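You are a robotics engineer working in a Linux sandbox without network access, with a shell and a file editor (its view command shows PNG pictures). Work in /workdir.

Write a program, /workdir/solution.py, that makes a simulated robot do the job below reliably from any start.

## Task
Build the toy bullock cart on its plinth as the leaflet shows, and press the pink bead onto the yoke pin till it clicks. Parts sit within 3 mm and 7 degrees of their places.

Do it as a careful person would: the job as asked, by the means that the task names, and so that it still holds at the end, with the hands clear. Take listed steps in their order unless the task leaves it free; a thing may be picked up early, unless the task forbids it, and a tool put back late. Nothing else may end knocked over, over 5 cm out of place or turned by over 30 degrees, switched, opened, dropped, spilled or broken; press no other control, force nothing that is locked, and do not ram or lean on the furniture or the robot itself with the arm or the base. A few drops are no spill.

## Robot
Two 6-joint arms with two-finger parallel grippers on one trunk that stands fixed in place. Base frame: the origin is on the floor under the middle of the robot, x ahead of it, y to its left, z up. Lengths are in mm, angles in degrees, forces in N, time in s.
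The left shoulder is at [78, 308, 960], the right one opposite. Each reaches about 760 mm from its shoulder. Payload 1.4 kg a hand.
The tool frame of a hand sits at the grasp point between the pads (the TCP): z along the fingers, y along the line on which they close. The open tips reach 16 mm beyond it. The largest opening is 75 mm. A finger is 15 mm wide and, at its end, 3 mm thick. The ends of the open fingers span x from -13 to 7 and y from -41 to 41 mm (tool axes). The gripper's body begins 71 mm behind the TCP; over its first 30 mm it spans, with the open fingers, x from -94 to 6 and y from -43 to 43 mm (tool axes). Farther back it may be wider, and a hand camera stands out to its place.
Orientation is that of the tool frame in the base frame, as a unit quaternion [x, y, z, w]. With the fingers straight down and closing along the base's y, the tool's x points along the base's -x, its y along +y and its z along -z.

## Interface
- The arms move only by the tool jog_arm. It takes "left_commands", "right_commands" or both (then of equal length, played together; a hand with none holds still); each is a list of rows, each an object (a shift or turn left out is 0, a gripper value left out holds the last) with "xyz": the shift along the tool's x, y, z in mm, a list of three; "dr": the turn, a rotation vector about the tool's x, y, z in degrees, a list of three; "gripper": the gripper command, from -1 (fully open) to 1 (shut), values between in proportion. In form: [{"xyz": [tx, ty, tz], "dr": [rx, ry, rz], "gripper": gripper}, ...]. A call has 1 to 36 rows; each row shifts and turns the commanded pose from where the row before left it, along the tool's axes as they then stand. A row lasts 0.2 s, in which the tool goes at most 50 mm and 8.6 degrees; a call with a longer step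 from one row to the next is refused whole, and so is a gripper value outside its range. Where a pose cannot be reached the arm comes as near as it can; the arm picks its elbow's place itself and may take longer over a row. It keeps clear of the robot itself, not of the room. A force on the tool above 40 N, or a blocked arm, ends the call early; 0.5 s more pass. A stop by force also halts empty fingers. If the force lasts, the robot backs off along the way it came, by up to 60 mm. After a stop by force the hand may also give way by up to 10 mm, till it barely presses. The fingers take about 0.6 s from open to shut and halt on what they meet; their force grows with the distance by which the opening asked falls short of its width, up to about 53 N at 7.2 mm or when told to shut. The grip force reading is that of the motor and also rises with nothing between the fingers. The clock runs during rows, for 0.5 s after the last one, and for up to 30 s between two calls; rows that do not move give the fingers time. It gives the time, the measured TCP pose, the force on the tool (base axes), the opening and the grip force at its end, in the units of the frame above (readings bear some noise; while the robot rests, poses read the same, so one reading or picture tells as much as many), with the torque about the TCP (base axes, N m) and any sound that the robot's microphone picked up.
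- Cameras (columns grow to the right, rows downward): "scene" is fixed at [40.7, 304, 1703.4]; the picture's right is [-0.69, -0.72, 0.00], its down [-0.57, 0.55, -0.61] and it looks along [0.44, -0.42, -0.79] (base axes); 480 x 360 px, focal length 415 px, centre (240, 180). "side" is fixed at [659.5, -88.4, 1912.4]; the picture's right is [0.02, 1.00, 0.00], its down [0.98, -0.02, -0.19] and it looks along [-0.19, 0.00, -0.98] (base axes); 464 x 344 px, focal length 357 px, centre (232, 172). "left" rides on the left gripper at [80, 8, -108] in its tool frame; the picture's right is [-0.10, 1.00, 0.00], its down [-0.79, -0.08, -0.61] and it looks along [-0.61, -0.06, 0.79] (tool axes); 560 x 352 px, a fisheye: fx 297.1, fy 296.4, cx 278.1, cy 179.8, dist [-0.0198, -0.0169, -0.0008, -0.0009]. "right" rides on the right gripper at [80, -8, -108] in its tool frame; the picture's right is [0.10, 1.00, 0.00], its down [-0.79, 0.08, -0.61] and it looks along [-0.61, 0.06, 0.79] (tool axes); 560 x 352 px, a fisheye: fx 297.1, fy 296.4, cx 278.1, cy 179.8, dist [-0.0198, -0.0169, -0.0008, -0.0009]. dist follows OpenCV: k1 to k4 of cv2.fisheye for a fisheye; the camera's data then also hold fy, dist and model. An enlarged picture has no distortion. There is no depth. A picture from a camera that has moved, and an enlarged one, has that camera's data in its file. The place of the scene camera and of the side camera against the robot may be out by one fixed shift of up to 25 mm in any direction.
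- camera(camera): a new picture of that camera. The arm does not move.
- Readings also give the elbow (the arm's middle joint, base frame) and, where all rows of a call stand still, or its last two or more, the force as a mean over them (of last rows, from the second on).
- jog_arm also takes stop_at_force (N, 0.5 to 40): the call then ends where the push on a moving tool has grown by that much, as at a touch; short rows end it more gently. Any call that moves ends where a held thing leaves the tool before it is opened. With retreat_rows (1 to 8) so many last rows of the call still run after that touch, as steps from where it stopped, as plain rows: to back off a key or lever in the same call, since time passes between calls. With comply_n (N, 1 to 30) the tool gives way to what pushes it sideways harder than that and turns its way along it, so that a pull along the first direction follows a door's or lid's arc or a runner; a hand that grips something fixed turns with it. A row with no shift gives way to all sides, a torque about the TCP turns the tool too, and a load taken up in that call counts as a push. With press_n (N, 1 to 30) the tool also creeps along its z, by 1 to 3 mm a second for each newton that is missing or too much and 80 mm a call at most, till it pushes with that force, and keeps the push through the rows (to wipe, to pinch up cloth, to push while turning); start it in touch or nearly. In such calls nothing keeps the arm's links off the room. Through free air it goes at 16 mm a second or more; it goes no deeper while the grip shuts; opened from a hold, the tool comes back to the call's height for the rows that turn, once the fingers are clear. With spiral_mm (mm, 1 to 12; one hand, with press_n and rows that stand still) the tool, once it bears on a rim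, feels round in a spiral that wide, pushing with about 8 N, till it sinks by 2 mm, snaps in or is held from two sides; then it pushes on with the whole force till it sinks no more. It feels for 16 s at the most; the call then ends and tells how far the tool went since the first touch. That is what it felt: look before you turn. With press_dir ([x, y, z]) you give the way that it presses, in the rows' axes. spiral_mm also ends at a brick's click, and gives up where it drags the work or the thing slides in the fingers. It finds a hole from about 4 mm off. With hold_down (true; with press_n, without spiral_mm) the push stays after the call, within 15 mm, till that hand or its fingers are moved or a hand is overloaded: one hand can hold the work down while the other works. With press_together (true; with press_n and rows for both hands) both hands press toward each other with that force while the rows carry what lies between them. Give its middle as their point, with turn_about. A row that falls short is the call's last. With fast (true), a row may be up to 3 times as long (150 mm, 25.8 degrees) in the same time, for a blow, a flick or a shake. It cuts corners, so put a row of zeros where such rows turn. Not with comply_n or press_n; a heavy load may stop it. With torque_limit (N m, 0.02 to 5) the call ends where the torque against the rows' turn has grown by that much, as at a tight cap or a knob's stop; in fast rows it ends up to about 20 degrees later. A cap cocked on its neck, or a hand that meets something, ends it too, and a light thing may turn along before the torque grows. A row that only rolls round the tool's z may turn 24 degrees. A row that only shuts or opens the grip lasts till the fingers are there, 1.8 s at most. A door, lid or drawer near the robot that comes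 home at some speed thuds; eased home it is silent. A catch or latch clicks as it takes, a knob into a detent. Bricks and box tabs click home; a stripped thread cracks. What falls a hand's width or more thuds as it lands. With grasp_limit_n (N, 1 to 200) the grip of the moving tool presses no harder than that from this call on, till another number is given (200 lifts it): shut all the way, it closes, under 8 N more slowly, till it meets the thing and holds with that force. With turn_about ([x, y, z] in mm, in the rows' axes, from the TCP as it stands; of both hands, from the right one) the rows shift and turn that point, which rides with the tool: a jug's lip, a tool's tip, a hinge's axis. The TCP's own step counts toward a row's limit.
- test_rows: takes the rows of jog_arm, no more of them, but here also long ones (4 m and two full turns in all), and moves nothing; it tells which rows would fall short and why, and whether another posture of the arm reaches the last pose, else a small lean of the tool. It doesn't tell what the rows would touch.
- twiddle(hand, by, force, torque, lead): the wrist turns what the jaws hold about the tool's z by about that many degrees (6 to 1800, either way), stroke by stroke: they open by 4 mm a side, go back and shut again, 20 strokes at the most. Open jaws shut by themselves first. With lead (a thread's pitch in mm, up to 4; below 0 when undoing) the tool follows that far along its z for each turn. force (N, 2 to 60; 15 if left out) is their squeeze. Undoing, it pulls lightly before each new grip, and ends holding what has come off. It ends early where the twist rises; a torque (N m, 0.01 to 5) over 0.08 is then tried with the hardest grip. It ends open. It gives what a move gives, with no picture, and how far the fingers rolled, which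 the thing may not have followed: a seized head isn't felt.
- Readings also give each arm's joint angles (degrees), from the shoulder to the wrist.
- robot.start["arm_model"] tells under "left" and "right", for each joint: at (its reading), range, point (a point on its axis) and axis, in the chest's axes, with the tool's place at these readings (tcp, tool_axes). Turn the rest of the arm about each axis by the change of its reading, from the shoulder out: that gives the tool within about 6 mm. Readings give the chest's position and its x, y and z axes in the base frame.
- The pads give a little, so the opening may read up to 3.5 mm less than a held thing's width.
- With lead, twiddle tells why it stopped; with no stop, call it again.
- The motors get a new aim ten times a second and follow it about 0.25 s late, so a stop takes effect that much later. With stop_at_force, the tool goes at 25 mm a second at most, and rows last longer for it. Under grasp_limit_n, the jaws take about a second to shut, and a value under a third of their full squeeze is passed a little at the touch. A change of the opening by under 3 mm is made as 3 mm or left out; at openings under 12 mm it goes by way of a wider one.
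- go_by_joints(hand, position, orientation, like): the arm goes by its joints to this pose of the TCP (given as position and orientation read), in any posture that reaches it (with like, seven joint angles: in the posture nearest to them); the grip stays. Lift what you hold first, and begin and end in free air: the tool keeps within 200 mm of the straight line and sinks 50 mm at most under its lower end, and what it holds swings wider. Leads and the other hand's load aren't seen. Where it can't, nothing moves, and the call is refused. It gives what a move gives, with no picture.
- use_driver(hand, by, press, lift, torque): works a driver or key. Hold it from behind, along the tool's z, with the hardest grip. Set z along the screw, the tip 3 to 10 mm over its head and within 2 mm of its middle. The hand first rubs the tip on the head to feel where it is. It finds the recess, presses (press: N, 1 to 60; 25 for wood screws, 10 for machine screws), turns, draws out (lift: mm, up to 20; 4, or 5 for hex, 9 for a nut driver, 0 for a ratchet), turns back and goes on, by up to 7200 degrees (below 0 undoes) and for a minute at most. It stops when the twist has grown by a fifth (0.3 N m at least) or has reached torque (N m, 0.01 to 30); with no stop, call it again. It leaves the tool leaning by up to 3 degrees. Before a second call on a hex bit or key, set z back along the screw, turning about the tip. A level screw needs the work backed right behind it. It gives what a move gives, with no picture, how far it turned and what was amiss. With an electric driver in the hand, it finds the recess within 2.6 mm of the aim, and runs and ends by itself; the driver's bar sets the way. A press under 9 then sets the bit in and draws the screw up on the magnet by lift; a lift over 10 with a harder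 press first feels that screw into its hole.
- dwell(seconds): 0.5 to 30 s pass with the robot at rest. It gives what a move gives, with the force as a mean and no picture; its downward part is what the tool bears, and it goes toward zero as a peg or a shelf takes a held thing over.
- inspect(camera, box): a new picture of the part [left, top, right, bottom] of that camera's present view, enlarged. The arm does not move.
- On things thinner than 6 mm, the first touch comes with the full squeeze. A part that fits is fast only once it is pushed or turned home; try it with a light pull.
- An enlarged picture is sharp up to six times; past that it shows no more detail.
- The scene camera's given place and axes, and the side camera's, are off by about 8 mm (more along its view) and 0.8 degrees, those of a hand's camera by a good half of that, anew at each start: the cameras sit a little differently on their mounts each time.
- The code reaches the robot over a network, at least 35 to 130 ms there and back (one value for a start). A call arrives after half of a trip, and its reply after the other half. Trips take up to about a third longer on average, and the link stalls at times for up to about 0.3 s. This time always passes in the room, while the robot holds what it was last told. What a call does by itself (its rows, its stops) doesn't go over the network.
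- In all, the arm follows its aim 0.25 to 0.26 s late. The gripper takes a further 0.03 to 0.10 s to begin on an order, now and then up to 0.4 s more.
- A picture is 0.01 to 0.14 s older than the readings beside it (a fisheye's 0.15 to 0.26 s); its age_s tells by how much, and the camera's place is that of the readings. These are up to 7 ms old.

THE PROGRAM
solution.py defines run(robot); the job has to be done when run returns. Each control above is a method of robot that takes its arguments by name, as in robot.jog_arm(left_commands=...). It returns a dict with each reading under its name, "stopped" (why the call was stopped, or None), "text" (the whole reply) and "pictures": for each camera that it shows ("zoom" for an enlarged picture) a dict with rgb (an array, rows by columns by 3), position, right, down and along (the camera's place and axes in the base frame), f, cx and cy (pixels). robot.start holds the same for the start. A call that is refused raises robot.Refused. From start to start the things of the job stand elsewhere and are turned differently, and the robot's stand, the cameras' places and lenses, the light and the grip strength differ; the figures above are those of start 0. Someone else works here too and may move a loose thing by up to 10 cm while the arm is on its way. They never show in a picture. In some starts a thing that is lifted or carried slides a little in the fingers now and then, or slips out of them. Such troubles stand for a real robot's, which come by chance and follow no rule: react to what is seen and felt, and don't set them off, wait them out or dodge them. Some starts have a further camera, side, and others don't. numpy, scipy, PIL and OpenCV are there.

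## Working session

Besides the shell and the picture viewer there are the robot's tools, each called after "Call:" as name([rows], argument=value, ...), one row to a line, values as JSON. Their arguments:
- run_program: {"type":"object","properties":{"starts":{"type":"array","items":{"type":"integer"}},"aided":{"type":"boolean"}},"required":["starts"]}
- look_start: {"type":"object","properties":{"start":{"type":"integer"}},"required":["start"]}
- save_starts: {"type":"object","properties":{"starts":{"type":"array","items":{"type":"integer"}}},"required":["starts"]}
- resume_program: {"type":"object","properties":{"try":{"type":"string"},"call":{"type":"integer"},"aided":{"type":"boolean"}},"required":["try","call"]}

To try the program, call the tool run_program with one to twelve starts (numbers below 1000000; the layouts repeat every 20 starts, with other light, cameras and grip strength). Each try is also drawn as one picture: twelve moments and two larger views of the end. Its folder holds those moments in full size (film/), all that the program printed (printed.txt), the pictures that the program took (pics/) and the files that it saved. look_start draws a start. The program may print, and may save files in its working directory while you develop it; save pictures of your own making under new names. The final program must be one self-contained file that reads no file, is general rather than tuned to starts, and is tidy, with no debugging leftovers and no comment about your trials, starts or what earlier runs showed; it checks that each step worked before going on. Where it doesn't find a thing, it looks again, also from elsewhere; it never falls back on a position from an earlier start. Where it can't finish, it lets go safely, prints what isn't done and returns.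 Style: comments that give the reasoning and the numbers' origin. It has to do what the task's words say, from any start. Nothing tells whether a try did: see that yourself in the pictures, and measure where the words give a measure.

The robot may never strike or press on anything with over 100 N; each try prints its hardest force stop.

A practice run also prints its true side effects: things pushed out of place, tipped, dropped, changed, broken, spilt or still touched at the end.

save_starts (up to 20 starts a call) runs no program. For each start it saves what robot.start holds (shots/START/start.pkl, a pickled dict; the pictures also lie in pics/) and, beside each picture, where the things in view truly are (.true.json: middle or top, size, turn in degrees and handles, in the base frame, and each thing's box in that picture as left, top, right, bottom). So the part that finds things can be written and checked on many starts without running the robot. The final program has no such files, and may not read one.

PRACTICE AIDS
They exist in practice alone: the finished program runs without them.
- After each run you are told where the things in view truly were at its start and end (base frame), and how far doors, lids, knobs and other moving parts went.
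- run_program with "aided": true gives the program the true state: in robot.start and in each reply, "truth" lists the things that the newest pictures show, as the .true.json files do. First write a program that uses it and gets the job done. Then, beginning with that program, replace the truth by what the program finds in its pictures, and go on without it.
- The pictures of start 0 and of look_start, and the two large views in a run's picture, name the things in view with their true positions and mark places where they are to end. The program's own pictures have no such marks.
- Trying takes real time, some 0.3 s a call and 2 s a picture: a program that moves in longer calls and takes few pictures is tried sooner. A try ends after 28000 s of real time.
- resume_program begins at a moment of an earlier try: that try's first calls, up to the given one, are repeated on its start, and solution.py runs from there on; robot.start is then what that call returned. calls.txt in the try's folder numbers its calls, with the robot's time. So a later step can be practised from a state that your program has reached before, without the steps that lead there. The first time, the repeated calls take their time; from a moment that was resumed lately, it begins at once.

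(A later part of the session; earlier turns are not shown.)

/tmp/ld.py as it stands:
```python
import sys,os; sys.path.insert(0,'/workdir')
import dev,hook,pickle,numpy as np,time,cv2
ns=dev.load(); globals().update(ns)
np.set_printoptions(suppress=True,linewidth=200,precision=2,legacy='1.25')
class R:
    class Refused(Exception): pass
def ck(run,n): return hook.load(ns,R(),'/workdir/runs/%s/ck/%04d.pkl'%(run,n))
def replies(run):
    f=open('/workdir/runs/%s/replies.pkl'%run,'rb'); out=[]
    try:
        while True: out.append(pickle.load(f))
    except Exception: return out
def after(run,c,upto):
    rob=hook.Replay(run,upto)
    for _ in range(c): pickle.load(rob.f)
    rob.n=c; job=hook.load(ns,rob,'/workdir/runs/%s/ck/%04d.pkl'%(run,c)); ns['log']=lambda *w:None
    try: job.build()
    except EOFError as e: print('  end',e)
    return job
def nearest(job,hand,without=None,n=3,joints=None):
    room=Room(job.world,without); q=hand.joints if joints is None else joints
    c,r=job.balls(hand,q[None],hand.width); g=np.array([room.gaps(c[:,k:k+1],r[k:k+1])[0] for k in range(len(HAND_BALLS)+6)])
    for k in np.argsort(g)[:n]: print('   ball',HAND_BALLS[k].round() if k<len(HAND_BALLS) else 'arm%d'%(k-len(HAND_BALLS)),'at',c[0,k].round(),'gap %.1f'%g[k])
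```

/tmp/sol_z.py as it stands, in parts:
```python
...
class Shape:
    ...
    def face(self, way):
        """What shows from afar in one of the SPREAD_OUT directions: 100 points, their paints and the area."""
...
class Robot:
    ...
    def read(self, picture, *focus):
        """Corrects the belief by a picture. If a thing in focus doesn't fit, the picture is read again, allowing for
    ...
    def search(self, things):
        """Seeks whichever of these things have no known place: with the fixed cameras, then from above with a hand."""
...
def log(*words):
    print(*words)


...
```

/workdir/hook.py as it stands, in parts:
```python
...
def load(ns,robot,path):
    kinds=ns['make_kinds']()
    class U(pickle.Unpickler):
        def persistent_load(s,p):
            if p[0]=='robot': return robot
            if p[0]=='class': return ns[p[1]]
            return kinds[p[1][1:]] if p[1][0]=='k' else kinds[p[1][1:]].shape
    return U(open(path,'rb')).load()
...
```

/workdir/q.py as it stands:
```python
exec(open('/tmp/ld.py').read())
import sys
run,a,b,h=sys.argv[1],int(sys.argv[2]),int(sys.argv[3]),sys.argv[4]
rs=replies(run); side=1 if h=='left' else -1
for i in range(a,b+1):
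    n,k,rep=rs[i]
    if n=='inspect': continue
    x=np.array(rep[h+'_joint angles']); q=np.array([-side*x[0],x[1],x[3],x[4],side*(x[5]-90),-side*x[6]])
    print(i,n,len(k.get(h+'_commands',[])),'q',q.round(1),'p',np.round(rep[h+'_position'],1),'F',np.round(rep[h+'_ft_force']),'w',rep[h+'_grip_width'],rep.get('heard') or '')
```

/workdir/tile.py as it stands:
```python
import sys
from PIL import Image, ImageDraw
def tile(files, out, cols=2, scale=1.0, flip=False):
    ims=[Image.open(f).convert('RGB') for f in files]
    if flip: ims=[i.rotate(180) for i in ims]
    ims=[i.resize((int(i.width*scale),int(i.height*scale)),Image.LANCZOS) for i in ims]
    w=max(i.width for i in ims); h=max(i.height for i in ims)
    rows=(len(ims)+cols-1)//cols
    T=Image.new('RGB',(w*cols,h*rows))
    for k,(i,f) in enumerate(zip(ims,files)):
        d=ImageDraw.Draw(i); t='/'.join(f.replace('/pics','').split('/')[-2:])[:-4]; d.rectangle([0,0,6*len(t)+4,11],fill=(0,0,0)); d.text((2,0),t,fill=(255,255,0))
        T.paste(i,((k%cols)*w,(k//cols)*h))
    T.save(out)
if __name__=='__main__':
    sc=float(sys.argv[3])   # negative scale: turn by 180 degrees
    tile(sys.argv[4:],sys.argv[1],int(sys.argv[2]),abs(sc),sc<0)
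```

View /workdir/v/t.png

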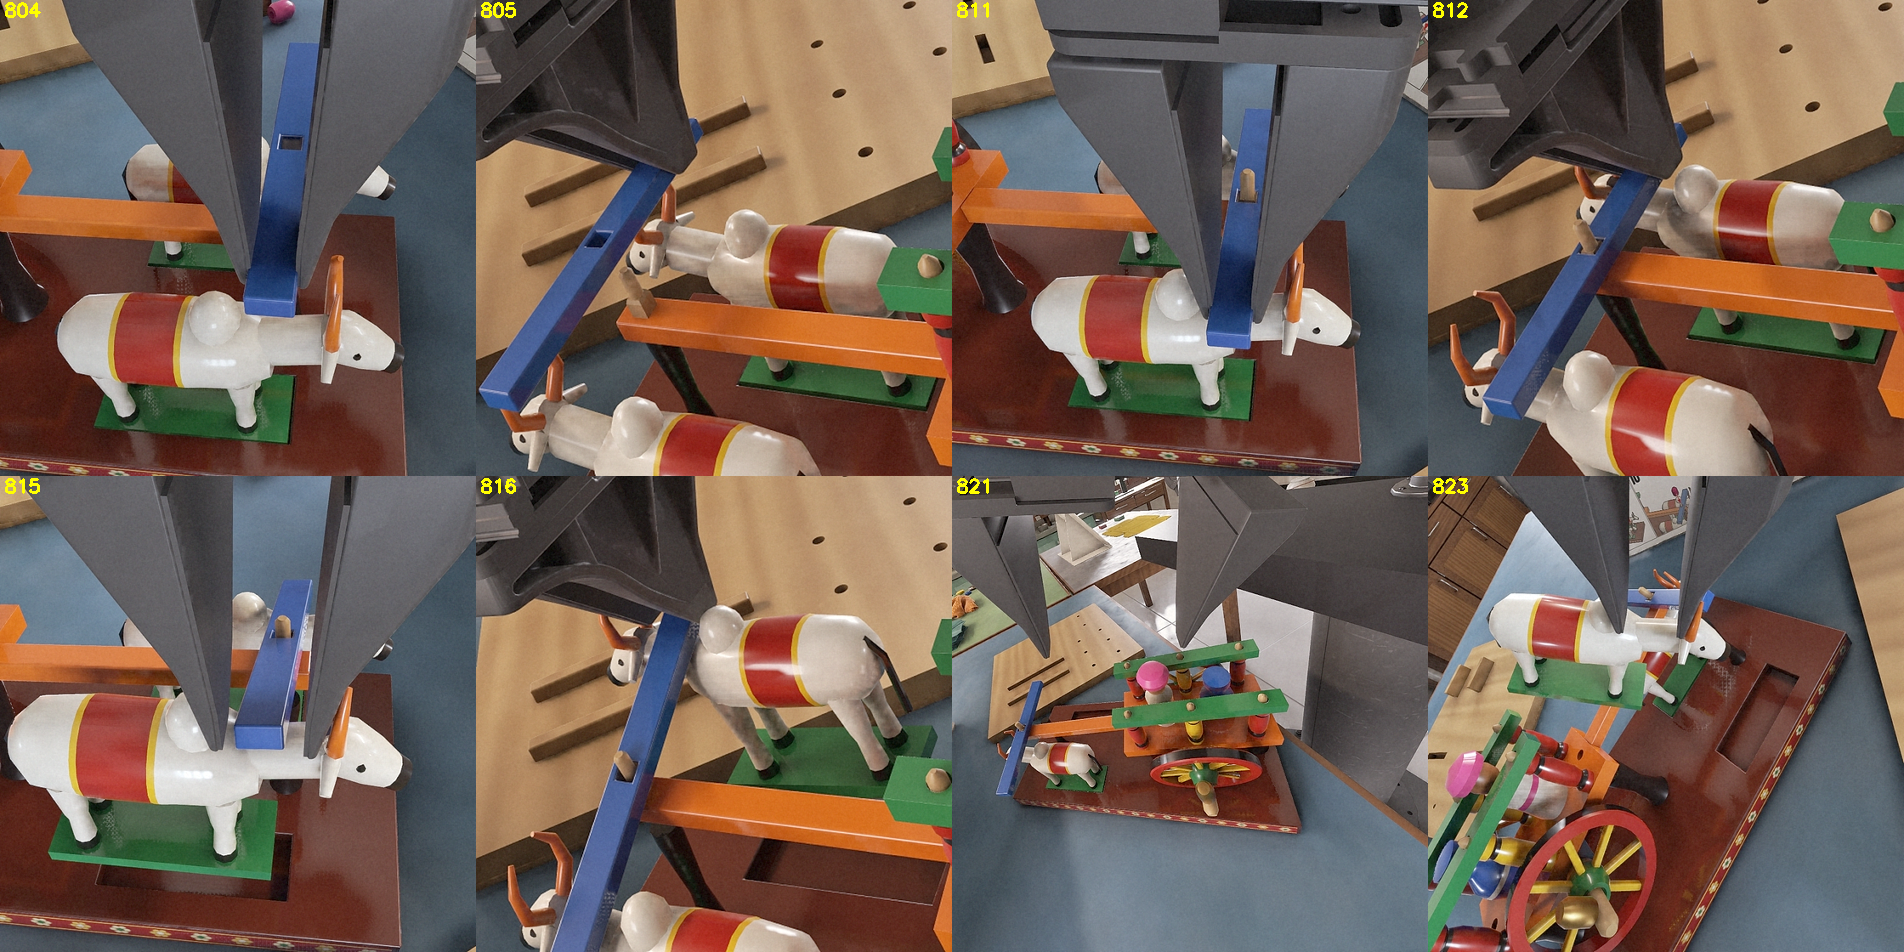

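```bash
cd /workdir && python tile.py v/t.png 4 0.57 runs/033_start44/o/{0365,0366,0374,0375}.jpg; grep -n "find linchpin" runs/033_start44/log.txt | head -12 | cut -c1-170; awk -F'[][ ]' '$2>=647 && $2<=715' runs/033_start44/log.txt | grep -v "trim\|look" | cut -c1-150
```

```text
14:[6 7/19]     find linchpin True (array([398., 100., 746.]), array([-0.99,  0.15, -0.04])) ['628 0.77 270', '643 0.75 270']
15:[6 7/20]     find linchpin True (array([ 596., -300.,  762.]), array([0.34, 0.94, 0.03])) ['339 0.68 78', '387 0.60 53']
27:[18 44/70]     find linchpin True (array([384., 107., 746.]), array([-0.97,  0.23, -0.03])) ['606 0.77 247', '581 0.74 223']
29:[20 48/78]     find linchpin False  []
31:[21 48/82]     find linchpin False  ['190 0.59 23', '164 0.58 22']
35:[27 60/101]     find linchpin True (array([ 584., -240.,  762.]), array([-0.27, -0.96,  0.01])) ['261 0.68 68', '254 0.68 45']
37:[29 70/111]     find linchpin False  []
39:[30 70/115]     find linchpin True (array([ 571., -294.,  763.]), array([0.97, 0.09, 0.24])) ['327 0.62 72', '333 0.60 60']
466:[365 701/1135]     find linchpin False  []
468:[366 701/1138]     find linchpin False  ['88 0.74 20', '117 0.67 16']
472:[372 715/1154]     find linchpin True (array([402., -43., 815.]), array([-0.73,  0.62,  0.29])) ['325 0.70 104', '250 0.69 71']
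474:[374 727/1165]     find linchpin False  ['45 0.00 0', '44 0.00 0']
[647 1317/2187] fit red stake at [398.  32. 815.] z [-0.05  0.12 -0.99] q [ 47.  48.  63.  65.   6. -66.]
[647 1317/2187]    rooms [15.1 14.6 19.2 20. ] [0.  0.1 0.6 2.2]
[650 1326/2206]    miss [[3.65, -6.16, 57.44]] was [[0.3, 0.6, 57.8]] [-0.3 -1.1  0.5] sd [0.66 0.5  1.07]
[651 1332/2217]    views 23 [(6.7, [0.41, -0.72, -0.56]), (6.9, [0.21, -0.8, -0.56]), (7.0, [0.18, -0.68, -0.71])] took [ 0.41 -0.72 -0.56]
[652 1332/2220]    miss [[3.49, -5.86, 57.49]] was [[3.7, -5.7, 57.9]] [-0.3 -0.7  0.5] sd [0.49 0.33 0.26]
[657 1340/2240]    miss [[2.83, 2.26, 22.31]] was [[0.5, 4.2, 22.3]] [ 0.6 -0.2 -1.9] sd [0.27 0.23 0.29]
[658 1340/2244]    miss [[2.46, 2.46, 21.67]] was [[2.8, 2.3, 22.3]] [ 0.7 -0.2 -1.9] sd [0.32 0.22 0.21]
[665 1349/2261]    miss [[1.38, 1.47, 17.95]] was [[-0.1, 2.8, 18.0]] [ 0.1  0.  -6.5] sd [0.21 0.18 0.24]
[666 1349/2265]    miss [[1.13, 1.58, 17.58]] was [[1.4, 1.5, 18.0]] [ 0.1  0.  -6.5] sd [0.29 0.19 0.2 ]
[670 1357/2280]    stabbed [[0.39, 3.38, 5.98]] lag [ 0.   2.1  0.9 -0.6 -0.  -0.1]
[671 1364/2301]    wiggled [[-4.18, 10.18, 3.31]]
[672 1364/2303]    miss [[-5.3, 9.77, 3.26]] was [[-4.8, 10.0, 3.7]] [1.3 1.2 7.1] sd [0.41 0.38 0.55]
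[673 1364/2309]    miss [[-5.51, 9.9, 3.31]] was [[-5.3, 9.8, 3.3]] [1.3 1.6 7.2] sd [0.36 0.24 0.25]
[675 1368/2318]    miss [[-4.65, 12.67, 21.18]] was [[-6.1, 13.6, 22.8]] [1.9 1.2 7.1] sd [0.43 0.38 0.6 ]
[676 1368/2322]    miss [[-4.69, 12.62, 21.37]] was [[-4.7, 12.7, 21.2]] [1.7 1.7 7.2] sd [0.37 0.24 0.24]
[677 1374/2332]    views 23 [(9.0, [0.68, -0.18, -0.71]), (9.1, [0.8, -0.21, -0.56]), (9.2, [0.0, -0.83, -0.56])] took [ 0.68 -0.18 -0.71]
[678 1374/2335]    miss [[-3.87, 12.78, 21.72]] was [[-3.9, 12.5, 21.8]] [1.9 1.7 7. ] sd [0.42 0.24 0.41]
[684 1383/2354]    miss [[2.77, 0.33, 16.53]] was [[0.9, 1.7, 15.7]] [-0.3  0.8 -2.5] sd [0.22 0.18 0.25]
[685 1383/2358]    miss [[2.64, 0.41, 16.37]] was [[2.8, 0.3, 16.5]] [-0.2  0.8 -2.5] sd [0.28 0.17 0.27]
[688 1389/2371]    stabbed [[0.3, 0.08, 7.19]] lag [ 0.1  2.2  1.1 -1.5  0.   0.1]
[689 1396/2389]    wiggled [[-2.08, 0.36, 6.15]]
[690 1396/2392]    miss [[-0.6, -0.32, 7.13]] was [[-2.4, 0.2, 6.9]] [ 2.2  1.3 -4.6] sd [0.56 0.51 0.59]
[691 1396/2398]    miss [[-0.42, -0.37, 7.38]] was [[-0.6, -0.3, 7.1]] [ 2.2  1.5 -4.7] sd [0.41 0.23 0.36]
[693 1400/2407]    miss [[-0.15, 0.85, 14.59]] was [[-1.5, 1.8, 16.9]] [ 0.3  0.8 -4.8] sd [0.46 0.42 0.59]
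[694 1400/2411]    miss [[0.03, 0.71, 14.77]] was [[-0.1, 0.8, 14.6]] [ 0.5  1.1 -4.9] sd [0.36 0.22 0.33]
[696 1406/2419]    stabbed [[-2.45, 0.08, 6.22]] lag [-0.   1.9  1.5 -1.7 -0.2 -0. ]
[697 1413/2437]    wiggled [[-3.39, -0.12, 6.57]]
[699 1414/2443]    miss [[-2.06, 0.57, 12.21]] was [[-4.4, 2.1, 14.1]] [ 0.1  1.3 -4.1] sd [0.51 0.45 0.69]
[700 1414/2448]    miss [[-1.81, 0.89, 12.78]] was [[-2.1, 0.6, 12.2]] [ 0.6  1.7 -4.2] sd [0.37 0.22 0.34]
[701 1423/2464]    views 24 [(9.2, [-0.0, -0.84, -0.55]), (9.5, [-0.0, -0.72, -0.7]), (10.2, [-0.01, -0.92, -0.38])] took [-0.   -0.84 -0.55]
[702 1423/2466]    miss [[-1.93, 1.2, 13.77]] was [[-1.8, 1.2, 13.6]] [ 0.6  2.  -4.2] sd [0.33 0.39 0.31]
[707 1430/2481]    miss [[1.14, 0.13, 14.99]] was [[0.9, 0.4, 14.1]] [ 0.2  1.1 -3.2] sd [0.22 0.2  0.26]
[708 1430/2484]    miss [[1.28, 0.32, 14.98]] was [[1.1, 0.1, 15.0]] [ 0.2  1.2 -3.2] sd [0.24 0.28 0.21]
[709 1434/2490]    stabbed [[0.08, -0.01, 1.25]] lag [ 0.1  2.   0.2 -0.2 -0.2  0.1]
[710 1434/2493]    miss [[0.14, -0.35, 1.9]] was [[-0.3, 0.3, 1.6]] [ 0.1  0.9 -3.2] sd [0.52 0.48 0.58]
[711 1434/2499]    miss [[0.11, -0.19, 2.15]] was [[0.1, -0.4, 1.9]] [ 0.1  1.3 -3.2] sd [0.35 0.4  0.26]
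[714 1440/2508]    miss [[0.24, -0.1, 0.05]] was [[0.0, 0.0, 1.1]] [ 0.3 -0.5 -3.2] sd [0.88 4.46 1.04]
[715 1440/2511]    miss [[0.07, 0.13, 0.4]] was [[0.2, -0.1, 0.1]] [ 0.6 -0.  -3.2] sd [0.59 4.46 0.43]
[715 1440/2511] TROUBLE the linchpin seems to have left its place
```

View /workdir/v/t.png

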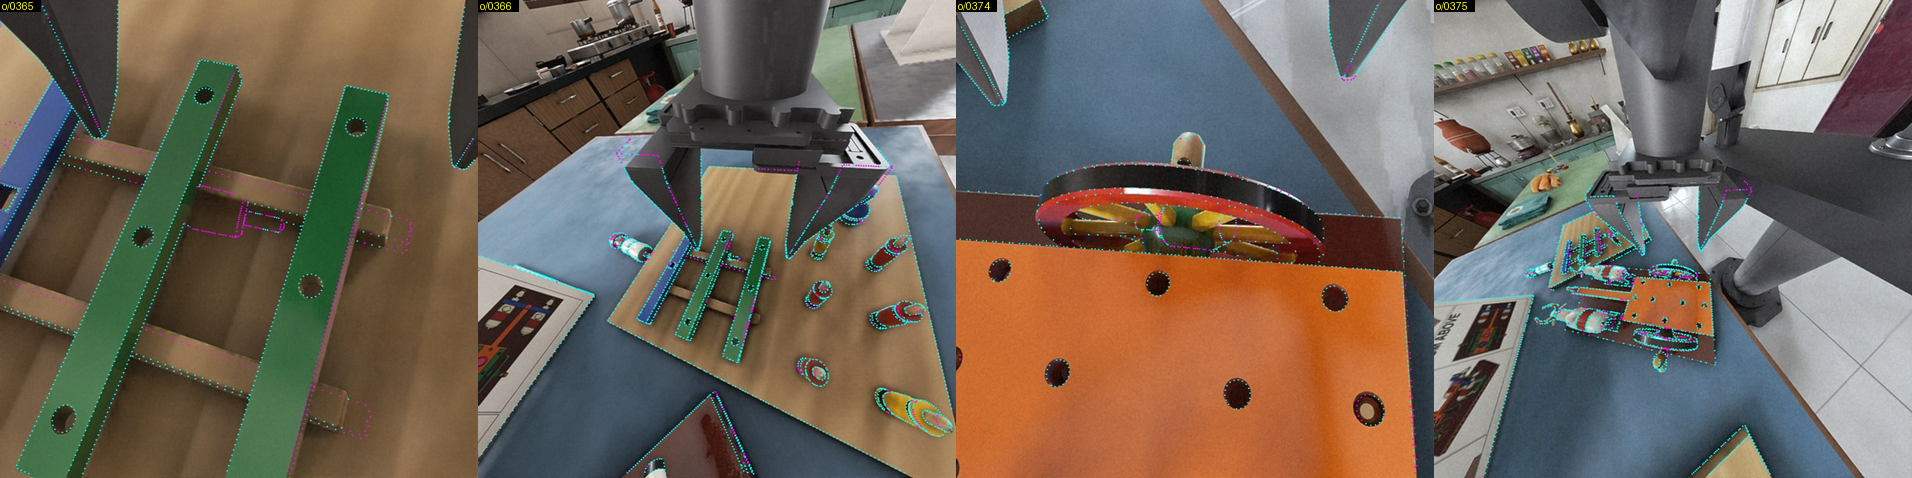

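```bash
cd /workdir && grep -h "slipped" runs/0*/log.txt | cut -c1-100; python - <<'EOF'
import re,glob,collections,numpy as np,dev
ns=dev.load(); K=ns['make_kinds']()
area={n:np.median([k.shape.face(w)[2] for w in (50,100,150)]) for n,k in K.items()}
print({n:round(a) for n,a in area.items()})
D=collections.defaultdict(list)
for f in sorted(glob.glob('runs/0[23]*/log.txt')):
    if f[5:8]<'025': continue
    L=open(f).read().split('\n'); cam=None; lastfalse=None
    for i,l in enumerate(L):
        m=re.search(r'look (\w+) j',l)
        if m: cam=m.group(1)
        m=re.search(r"find ([a-z ]+) True .*\['(\d+) ([\d.]+) (\d+)'",l)
        if m and m.group(1) in('linchpin','bead','driver','churn','bullock'):
            wide=cam in('left','right') and 'False' in L[i-2] and 'find' in L[i-2]
            D[m.group(1),'fixed' if cam in('scene','side') else 'wide' if wide else 'close'].append(int(m.group(4))/area[m.group(1)])
for k in sorted(D): v=np.sort(D[k]); print(k,len(v),v[:14].round(2),'median %.2f'%np.median(v))
EOF
```

```text
[35 70/110] TROUBLE the plinth slipped out of the right hand
[65 155/221] TROUBLE the bullock slipped out of the right hand
[37 98/133] TROUBLE the plinth slipped out of the left hand
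[821 1507/2037] TROUBLE the driver slipped out of the right hand
[146 322/554] TROUBLE the bullock slipped out of the right hand
{'leaflet': 73024, 'left tray': 42426, 'right tray': 42426, 'plinth': 21143, 'bullock': 3720, 'bed': 5912, 'wheel': 2623, 'linchpin': 230, 'driver': 1318, 'churn': 977, 'red stake': 500, 'yellow stake': 500, 'rail': 1176, 'yoke': 1089, 'bead': 273}
('bead', 'close') 26 [0.53 0.56 0.58 0.6  0.69 0.76 0.76 0.78 0.78 0.92 0.94 1.   1.03 1.18] median 1.10
('bead', 'fixed') 14 [0.58 0.64 0.79 0.97 0.98 1.   1.09 1.15 1.16 1.2  1.24 1.26 1.36 1.37] median 1.12
('bullock', 'close') 42 [0.21 0.22 0.29 0.29 0.43 0.49 0.65 0.68 0.69 0.71 0.77 0.8  0.84 0.85] median 0.90
('bullock', 'fixed') 28 [0.34 0.43 0.45 0.55 0.58 0.68 0.68 0.69 0.72 0.82 0.84 0.85 0.85 0.88] median 0.88
('bullock', 'wide') 1 [0.69] median 0.69
('churn', 'close') 14 [0.9  0.91 1.01 1.03 1.03 1.15 1.16 1.2  1.27 1.32 1.43 1.46 1.47 1.48] median 1.18
('churn', 'fixed') 14 [0.17 0.35 0.37 0.43 0.49 0.6  0.69 0.8  0.83 0.86 0.88 0.9  0.99 0.99] median 0.74
('driver', 'close') 14 [0.96 1.16 1.17 1.23 1.24 1.29 1.38 1.39 1.4  1.44 1.48 1.53 1.53 1.55] median 1.38
('driver', 'fixed') 14 [0.76 0.77 1.08 1.15 1.16 1.21 1.23 1.24 1.28 1.34 1.35 1.35 1.4  1.52] median 1.23
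('driver', 'wide') 1 [1.41] median 1.41
('linchpin', 'close') 39 [0.1  0.1  0.12 0.13 0.13 0.15 0.22 0.32 0.35 0.39 0.4  0.41 0.43 0.44] median 0.54
('linchpin', 'fixed') 45 [0.24 0.25 0.26 0.3  0.3  0.33 0.33 0.33 0.33 0.34 0.34 0.34 0.36 0.36] median 0.57
('linchpin', 'wide') 26 [0.11 0.13 0.13 0.13 0.16 0.16 0.17 0.17 0.17 0.19 0.2  0.21 0.23 0.24] median 0.24
```

```bash
cd /workdir && awk -F'[][ ]' '$2>=812 && $2<=912' runs/033_start44/log.txt | grep -v "look\|views" | awk '!/trim/ || $0 ~ /^\[8[123]/' | cut -c1-165 | awk 'NR<=75'
```

```text
[814 1631/2957]       trim [[1.1, -4.9, 3.1]] [ 0.    0.   -1.17  0.99 -1.72  0.  ] False
[815 1633/2960]       trim [[-2.2, -3.3, -5.9]] [ 0.    0.    1.03 -0.65 -1.23  0.  ] False
[817 1635/2964]       trim [[-2.1, -2.0, -2.6]] [ 0.   -0.68  0.4   0.   -0.71 -0.11] False
[818 1637/2966]       trim [[0.2, -0.8, -0.8]] [ 0.   -0.62  0.    0.    0.    0.  ] False
[819 1638/2968]       nudge blocked [ 0.   0.3 -1.6  0.8 -0.1  0. ]
[822 1641/2972]       trim [[-1.4, 0.5, -3.4]] [ 0.05  0.    0.78 -0.5   0.    0.  ] False
[823 1642/2974]       trim [[-1.6, -1.2, -6.5]] [ 0.    0.    1.37 -1.09 -0.46  0.  ] False
[825 1645/2977]       trim [[-4.5, 0.5, -1.8]] [ 0.02 -0.69  0.42  0.61  0.    0.  ] False
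[826 1646/2979]       trim [[-3.9, -0.4, -2.7]] [ 0.   -0.41  0.    0.68 -0.23 -0.13] False
[827 1648/2980]       nudge blocked [ 0.  -0.5  2.6 -1.6  0.2 -0. ]
[830 1651/2988]       trim [[3.4, -0.0, 6.6]] [ 0.02  0.   -1.51  0.81  0.    0.  ] False
[831 1653/2991]       trim [[2.7, 0.1, 1.3]] [ 0.02  0.   -0.3   0.    0.    1.83] False
[833 1656/2995]       trim [[-3.2, -0.0, -3.0]] [-0.02 -0.68  0.7   0.    0.   -0.18] False
[834 1658/2997]       trim [[-2.5, -0.0, -2.1]] [-0.02 -0.71  0.56  0.    0.   -0.15] False
[835 1659/2998]       nudge blocked [ 0.1  0.   1.9 -0.1  0.   0. ]
[838 1663/3004]       trim [[2.5, -0.5, 6.9]] [-0.04  0.   -1.58  1.15  0.    0.  ] False
[839 1665/3007]       trim [[2.2, -0.2, 3.9]] [-0.01  0.   -0.89  0.46  0.    0.  ] False
[841 1667/3009]       nudge blocked [ 0.   0.1  2.2 -0.7  0.   0. ]
[842 1668/3011] TROUBLE the fingers do not get round the rail
[844 1675/3026] CHECKPOINT 844 15
[846 1679/3036]     find rail True (array([ 593., -269.,  768.]), array([0.  , 0.01, 1.  ])) ['3369 0.80 1618', '3561 0.81 1595']
[846 1679/3055]    tightness [0.4]
[846 1679/3055] pick rail right cost 10.7 direct w 13.4 at [ 591. -267.  781.] z [ 0.2  -0.11 -0.97] grasp [-1. -3. 17.] q [ 10.  58.  67.  43.  -7. -80.]
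[846 1679/3055]    opening 4.0 [ 0.03 -0.02  0.04  0.12]
[860 1726/3108]   grasp error [-0.3 -0.3  1.3] [-5.8 -0.6 -1.1]
[861 1727/3111]   width 11.3
[863 1729/3117]    roll 0 of 18 0.7 left -170.0
[863 1729/3117]    roll 6 of 18 0.7 left -175.0
[863 1729/3118]    roll 12 of 18 0.76 left -175.7
[863 1729/3118]    roll 18 of 18 0.78 left -178.6
[863 1729/3118] fit rail at [440.   9. 856.] z [ 0.11 -0.05 -0.99] q [ 47.  44.  66.  65.  -8. -97.]
[863 1729/3118]    rooms [13.5 20.  20.  20. ] [0.  0.  0.4 1.8]
[865 1734/3132]    miss [[0.65, 2.59, 54.15], [0.7, 2.5, 51.34]] was [[-3.2, 3.4, 52.6], [-3.1, 3.2, 49.7]] [ 0.8 -1.8  0.1] sd [0.41 0.49 0.89]
[867 1741/3148]    miss [[0.92, 2.63, 55.97], [0.97, 2.45, 52.86]] was [[0.7, 3.0, 54.6], [0.7, 2.9, 51.8]] [ 0.8 -2.   0.1] sd [0.46 0.36 0.33]
[870 1746/3159]    miss [[1.03, 0.67, 19.66], [1.03, 1.02, 19.06]] was [[0.2, 0.8, 19.9], [0.2, 1.2, 19.1]] [-0.8 -0.4 -0.2] sd [0.2  0.24 0.39]
[871 1746/3164]    miss [[1.05, 0.79, 19.58], [1.05, 1.14, 18.96]] was [[1.0, 0.7, 19.7], [1.0, 1.0, 19.1]] [-0.9 -0.4 -0.2] sd [0.29 0.24 0.26]
[878 1759/3188]    stabbed [[1.09, 8.64, 13.25], [1.09, 8.86, 12.56]] lag [-0.  -0.6  2.4 -0.6  0.  -0.1]
[879 1765/3209]    wiggled [[-2.63, 6.49, 8.98], [-2.6, 7.74, 10.5]]
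[880 1765/3213]    miss [[-1.97, 5.63, 9.75], [-1.95, 6.98, 10.98]] was [[-3.3, 6.6, 9.7], [-3.3, 7.9, 10.9]] [ 0.1  0.8 -0.9] sd [0.31 0.35 0.71]
[881 1765/3221]    miss [[-1.94, 5.82, 9.16], [-1.92, 7.15, 10.53]] was [[-2.0, 5.6, 9.8], [-2.0, 7.0, 11.0]] [ 0.1  0.9 -0.9] sd [0.31 0.27 0.3 ]
[883 1770/3235]    miss [[-1.47, 7.86, 21.63], [-1.46, 9.23, 22.51]] was [[-2.0, 8.8, 23.9], [-2.0, 10.2, 25.1]] [ 0.6  0.6 -0.9] sd [0.34 0.37 0.73]
[884 1770/3240]    miss [[-1.42, 7.66, 21.32], [-1.4, 8.89, 22.57]] was [[-1.5, 7.9, 21.6], [-1.5, 9.2, 22.5]] [ 0.3  0.8 -0.8] sd [0.32 0.28 0.29]
[886 1778/3257]    miss [[-1.11, 7.15, 22.34], [-1.08, 8.72, 23.83]] was [[-1.1, 7.8, 22.8], [-1.1, 9.0, 23.9]] [ 0.5  1.  -1. ] sd [0.53 0.31 0.32]
[891 1785/3272]    miss [[0.66, 2.43, 20.86], [0.66, 2.54, 21.37]] was [[0.0, 1.4, 19.2], [0.0, 1.4, 19.7]] [-1.1  0.3 -0.1] sd [0.19 0.21 0.32]
[892 1785/3277]    miss [[0.75, 2.05, 20.65], [0.75, 2.23, 21.24]] was [[0.7, 2.4, 20.9], [0.7, 2.5, 21.4]] [-1.   0.4 -0.1] sd [0.29 0.21 0.23]
[899 1798/3300]    stabbed [[4.77, 8.13, 11.6], [4.79, 8.3, 9.76]] lag [ 0.1 -0.3  1.   0.8  1.1  0.1]
[900 1804/3324]    wiggled [[-1.88, 1.76, 3.47], [-1.87, 2.93, 4.32]]
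[901 1804/3327]    miss [[-1.26, 1.34, 4.33], [-1.25, 2.31, 4.88]] was [[-2.4, 2.1, 4.0], [-2.4, 3.2, 4.7]] [-0.9  0.4 -0.6] sd [0.3  0.35 0.7 ]
[902 1804/3334]    miss [[-1.05, 0.92, 4.07], [-1.04, 1.95, 4.89]] was [[-1.3, 1.3, 4.3], [-1.2, 2.3, 4.9]] [-1.4  0.5 -0.7] sd [0.31 0.25 0.29]
[903 1809/3344]    slid [[0.86, 6.13, 4.92], [0.86, 6.41, 3.98]] lag [-0.1 -1.4  2.6 -1.1 -0.3 -1. ]
[904 1809/3347]    miss [[1.14, 2.03, 4.44], [1.15, 2.26, 2.89]] was [[0.5, 6.6, 5.4], [0.5, 6.9, 4.5]] [ 4.5 -1.  -0.1] sd [0.28 0.34 0.7 ]
[905 1809/3354]    miss [[1.58, 1.81, 4.57], [1.59, 2.35, 3.39]] was [[1.1, 2.0, 4.4], [1.2, 2.3, 2.9]] [ 4.7 -0.8 -0.3] sd [0.31 0.26 0.29]
[906 1818/3379]    wiggled [[-0.12, -3.25, 0.37], [-0.11, -2.07, -0.12]]
[907 1818/3382]    miss [[-0.32, -1.84, 2.56], [-0.32, -0.93, 2.07]] was [[0.0, -0.1, 0.0], [0.1, 1.1, -0.3]] [ 3.9 -0.3 -0.6] sd [0.29 0.35 0.72]
[908 1818/3389]    miss [[-0.0, -2.24, 2.47], [0.01, -0.94, 2.04]] was [[-0.3, -1.8, 2.6], [-0.3, -0.9, 2.1]] [ 3.6 -0.3 -0.8] sd [0.31 0.26 0.31]
[911 1824/3404]    miss [[-0.12, 9.15, 2.11], [0.42, -0.6, 1.87]] was [[-0.0, -0.6, 1.2], [0.0, 0.6, 1.2]] [ 0.7 -0.1  6.4] sd [0.44 0.36 1.44]
[912 1824/3410]    miss [[-0.14, 9.0, 0.09], [0.42, -0.89, 1.21]] was [[-0.1, 9.2, 2.1], [0.4, -0.6, 1.9]] [-0.8  0.7  6.5] sd [0.22 0.26 0.4 ]
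[912 1824/3410] TROUBLE the rail does not sit right
```

```bash
cd /workdir && awk -F'[][ ]' '($2>=871 && $2<=878) || ($2>=892 && $2<=899) || ($2>=666 && $2<=670)' runs/033_start44/log.txt | grep -v "look\|views" | cut -c1-165; python q.py 033_start44 871 878 right;  python q.py 033_start44 892 899 right; cat st.py
```

```text
[666 1349/2265]    miss [[1.13, 1.58, 17.58]] was [[1.4, 1.5, 18.0]] [ 0.1  0.  -6.5] sd [0.29 0.19 0.2 ]
[666 1349/2265]       trim [[-1.8, -0.6, -8.6]] [ 0.    0.    0.    0.    0.35 -0.99] False
[667 1352/2269]       trim [[-1.9, -2.7, -8.5]] [ 0.    0.    0.    0.   -0.25  1.09] False
[668 1354/2272]       trim [[-2.9, -2.6, -8.5]] [ 0.    0.    0.    0.   -0.13  1.86] False
[669 1355/2275]       trim [[-2.2, -1.9, -8.6]] [0. 0. 0. 0. 0. 0.] True
[670 1357/2280]    stabbed [[0.39, 3.38, 5.98]] lag [ 0.   2.1  0.9 -0.6 -0.  -0.1]
[871 1746/3164]    miss [[1.05, 0.79, 19.58], [1.05, 1.14, 18.96]] was [[1.0, 0.7, 19.7], [1.0, 1.0, 19.1]] [-0.9 -0.4 -0.2] sd [0.29 0.24 0.26]
[871 1746/3164]       trim [[-1.3, -0.1, -7.4], [-1.5, -0.4, -6.8]] [ 0.    0.    0.02  0.    0.29 -0.22] False
[872 1750/3169]       trim [[-1.5, -2.3, -8.1], [-1.3, -1.9, -8.0]] [-0.05  0.    0.    0.2   0.    0.23] False
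[873 1751/3172]       trim [[0.4, -0.7, -9.5], [0.4, -0.7, -9.6]] [ 0.    0.    0.   -0.35 -0.24  0.  ] False
[874 1752/3174]       trim [[-2.3, -2.3, -11.2], [-2.4, -2.4, -10.8]] [-0.    0.    0.39  0.    0.04  0.  ] False
[875 1754/3177]       trim [[-0.4, -0.3, -7.1], [-0.4, -0.4, -6.7]] [ 0.    0.    0.   -0.17  0.02  0.  ] False
[876 1755/3180]       trim [[-2.8, -3.0, -9.2], [-2.8, -3.0, -8.6]] [-0.    0.    0.67  0.    0.    0.  ] False
[878 1759/3188]    stabbed [[1.09, 8.64, 13.25], [1.09, 8.86, 12.56]] lag [-0.  -0.6  2.4 -0.6  0.  -0.1]
[892 1785/3277]    miss [[0.75, 2.05, 20.65], [0.75, 2.23, 21.24]] was [[0.7, 2.4, 20.9], [0.7, 2.5, 21.4]] [-1.   0.4 -0.1] sd [0.29 0.21 0.23]
[892 1785/3277]       trim [[-1.8, -1.3, -8.4], [-1.9, -1.4, -9.0]] [0.   0.   0.   0.18 0.14 0.  ] False
[893 1789/3281]       trim [[-0.7, -0.6, -8.6], [-0.8, -0.7, -9.4]] [ 0.01  0.    0.   -0.14  0.    0.  ] False
[894 1790/3283]       trim [[-3.2, -3.4, -13.3], [-3.3, -3.6, -13.9]] [-0.    0.67  0.68  0.    0.    0.  ] False
[895 1792/3286]       trim [[-3.2, -3.6, -11.3], [-3.3, -3.7, -11.8]] [ 0.    0.    0.79  0.   -0.03  0.  ] False
[896 1793/3287]       trim [[-0.4, -1.9, -4.9], [-0.4, -1.9, -5.6]] [ 0.    0.    0.    0.15 -0.34  0.  ] False
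[897 1794/3290]       trim [[-1.7, -2.0, -6.9], [-1.7, -2.0, -7.0]] [-0.02  0.    0.    0.32  0.    0.  ] False
[899 1798/3300]    stabbed [[4.77, 8.13, 11.6], [4.79, 8.3, 9.76]] lag [ 0.1 -0.3  1.   0.8  1.1  0.1]
872 jog_arm 3 q [ 47.1  46.5  61.   69.8  -6.5 -97.4] p [432.1   9.6 891.5] F [-3. -3. -2.] w 11.3 
873 jog_arm 4 q [ 47.1  46.5  60.6  70.7  -6.4 -97.1] p [430.7   7.7 893.4] F [-2. -2. -0.] w 11.3 
874 jog_arm 4 q [ 47.1  46.5  60.4  70.2  -6.7 -97.1] p [433.2   9.7 894.7] F [-1. -2. -1.] w 11.3 
875 jog_arm 4 q [ 47.1  46.5  61.3  69.9  -6.7 -97.1] p [431.7   7.4 890.7] F [-1. -2. -1.] w 11.3 
876 jog_arm 4 q [ 47.1  46.5  60.9  69.5  -6.7 -97.1] p [433.9   9.6 892.6] F [2. 3. 0.] w 11.3 
877 jog_arm 3 q [ 47.1  46.5  60.9  69.6  -6.7 -97.1] p [433.4   9.7 892.4] F [-2. -3. -2.] w 11.3 
878 jog_arm 9 q [ 47.1  47.2  61.6  67.4  -6.7 -97. ] p [436.8  13.2 884.1] F [6. 6. 4.] w 11.3 
893 jog_arm 3 q [ 47.   47.3  59.2  71.6  -6.1 -97.3] p [431.3   9.1 892.8] F [-2. -0. -1.] w 11.3 
894 jog_arm 3 q [ 47.   47.2  58.4  71.6  -6.1 -97.3] p [433.9  11.5 896.7] F [-0. -1.  0.] w 11.3 
895 jog_arm 4 q [ 47.   47.4  58.5  71.4  -6.1 -97.3] p [433.9  11.5 895. ] F [-1.  0.  1.] w 11.3 
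896 jog_arm 3 q [ 47.1  47.4  59.9  70.7  -6.1 -97.3] p [431.4   9.9 889. ] F [-4. -3. -2.] w 11.3 
897 jog_arm 4 q [ 47.1  47.4  59.6  70.8  -6.4 -97.3] p [432.8  10.  890.5] F [-3. -4. -1.] w 11.3 
898 jog_arm 3 q [ 47.   47.4  59.   71.   -6.4 -97.3] p [434.4  10.7 893.5] F [-3. -3. -1.] w 11.3 
899 jog_arm 9 q [ 47.   47.7  61.4  67.3  -7.5 -97.3] p [439.6  11.8 882.1] F [5. 6. 4.] w 11.3 
import sys,re
for r in sys.argv[1:]:
    L=open('runs/%s/log.txt'%r).read().split('\n'); print('==',r); last=None; pend=False
    def short(l):
        m=re.search(r'miss (\[\[.*?\]\]) was .*?\]\] (\[.*?\]) sd (.*)',l); import numpy as np
        return '%s %s'%(np.round(np.mean(eval(m[1]),0),1).tolist(),re.sub(' +',' ',m[2]))
    for l in L:
        n=l[1:l.find(' ')]
        if '   miss' in l: last=l; continue
        if any(k in l for k in ('] fit ','stabbed','slid','wiggled','pressed','TROUBLE','CHECKPOINT')):
            if last: print('        seen',last[1:last.find(' ')],short(last)); last=None
            if 'CHECKP' in l: continue
            print(n,re.sub(' +',' ',l[l.find(']')+1:])[:120])
```

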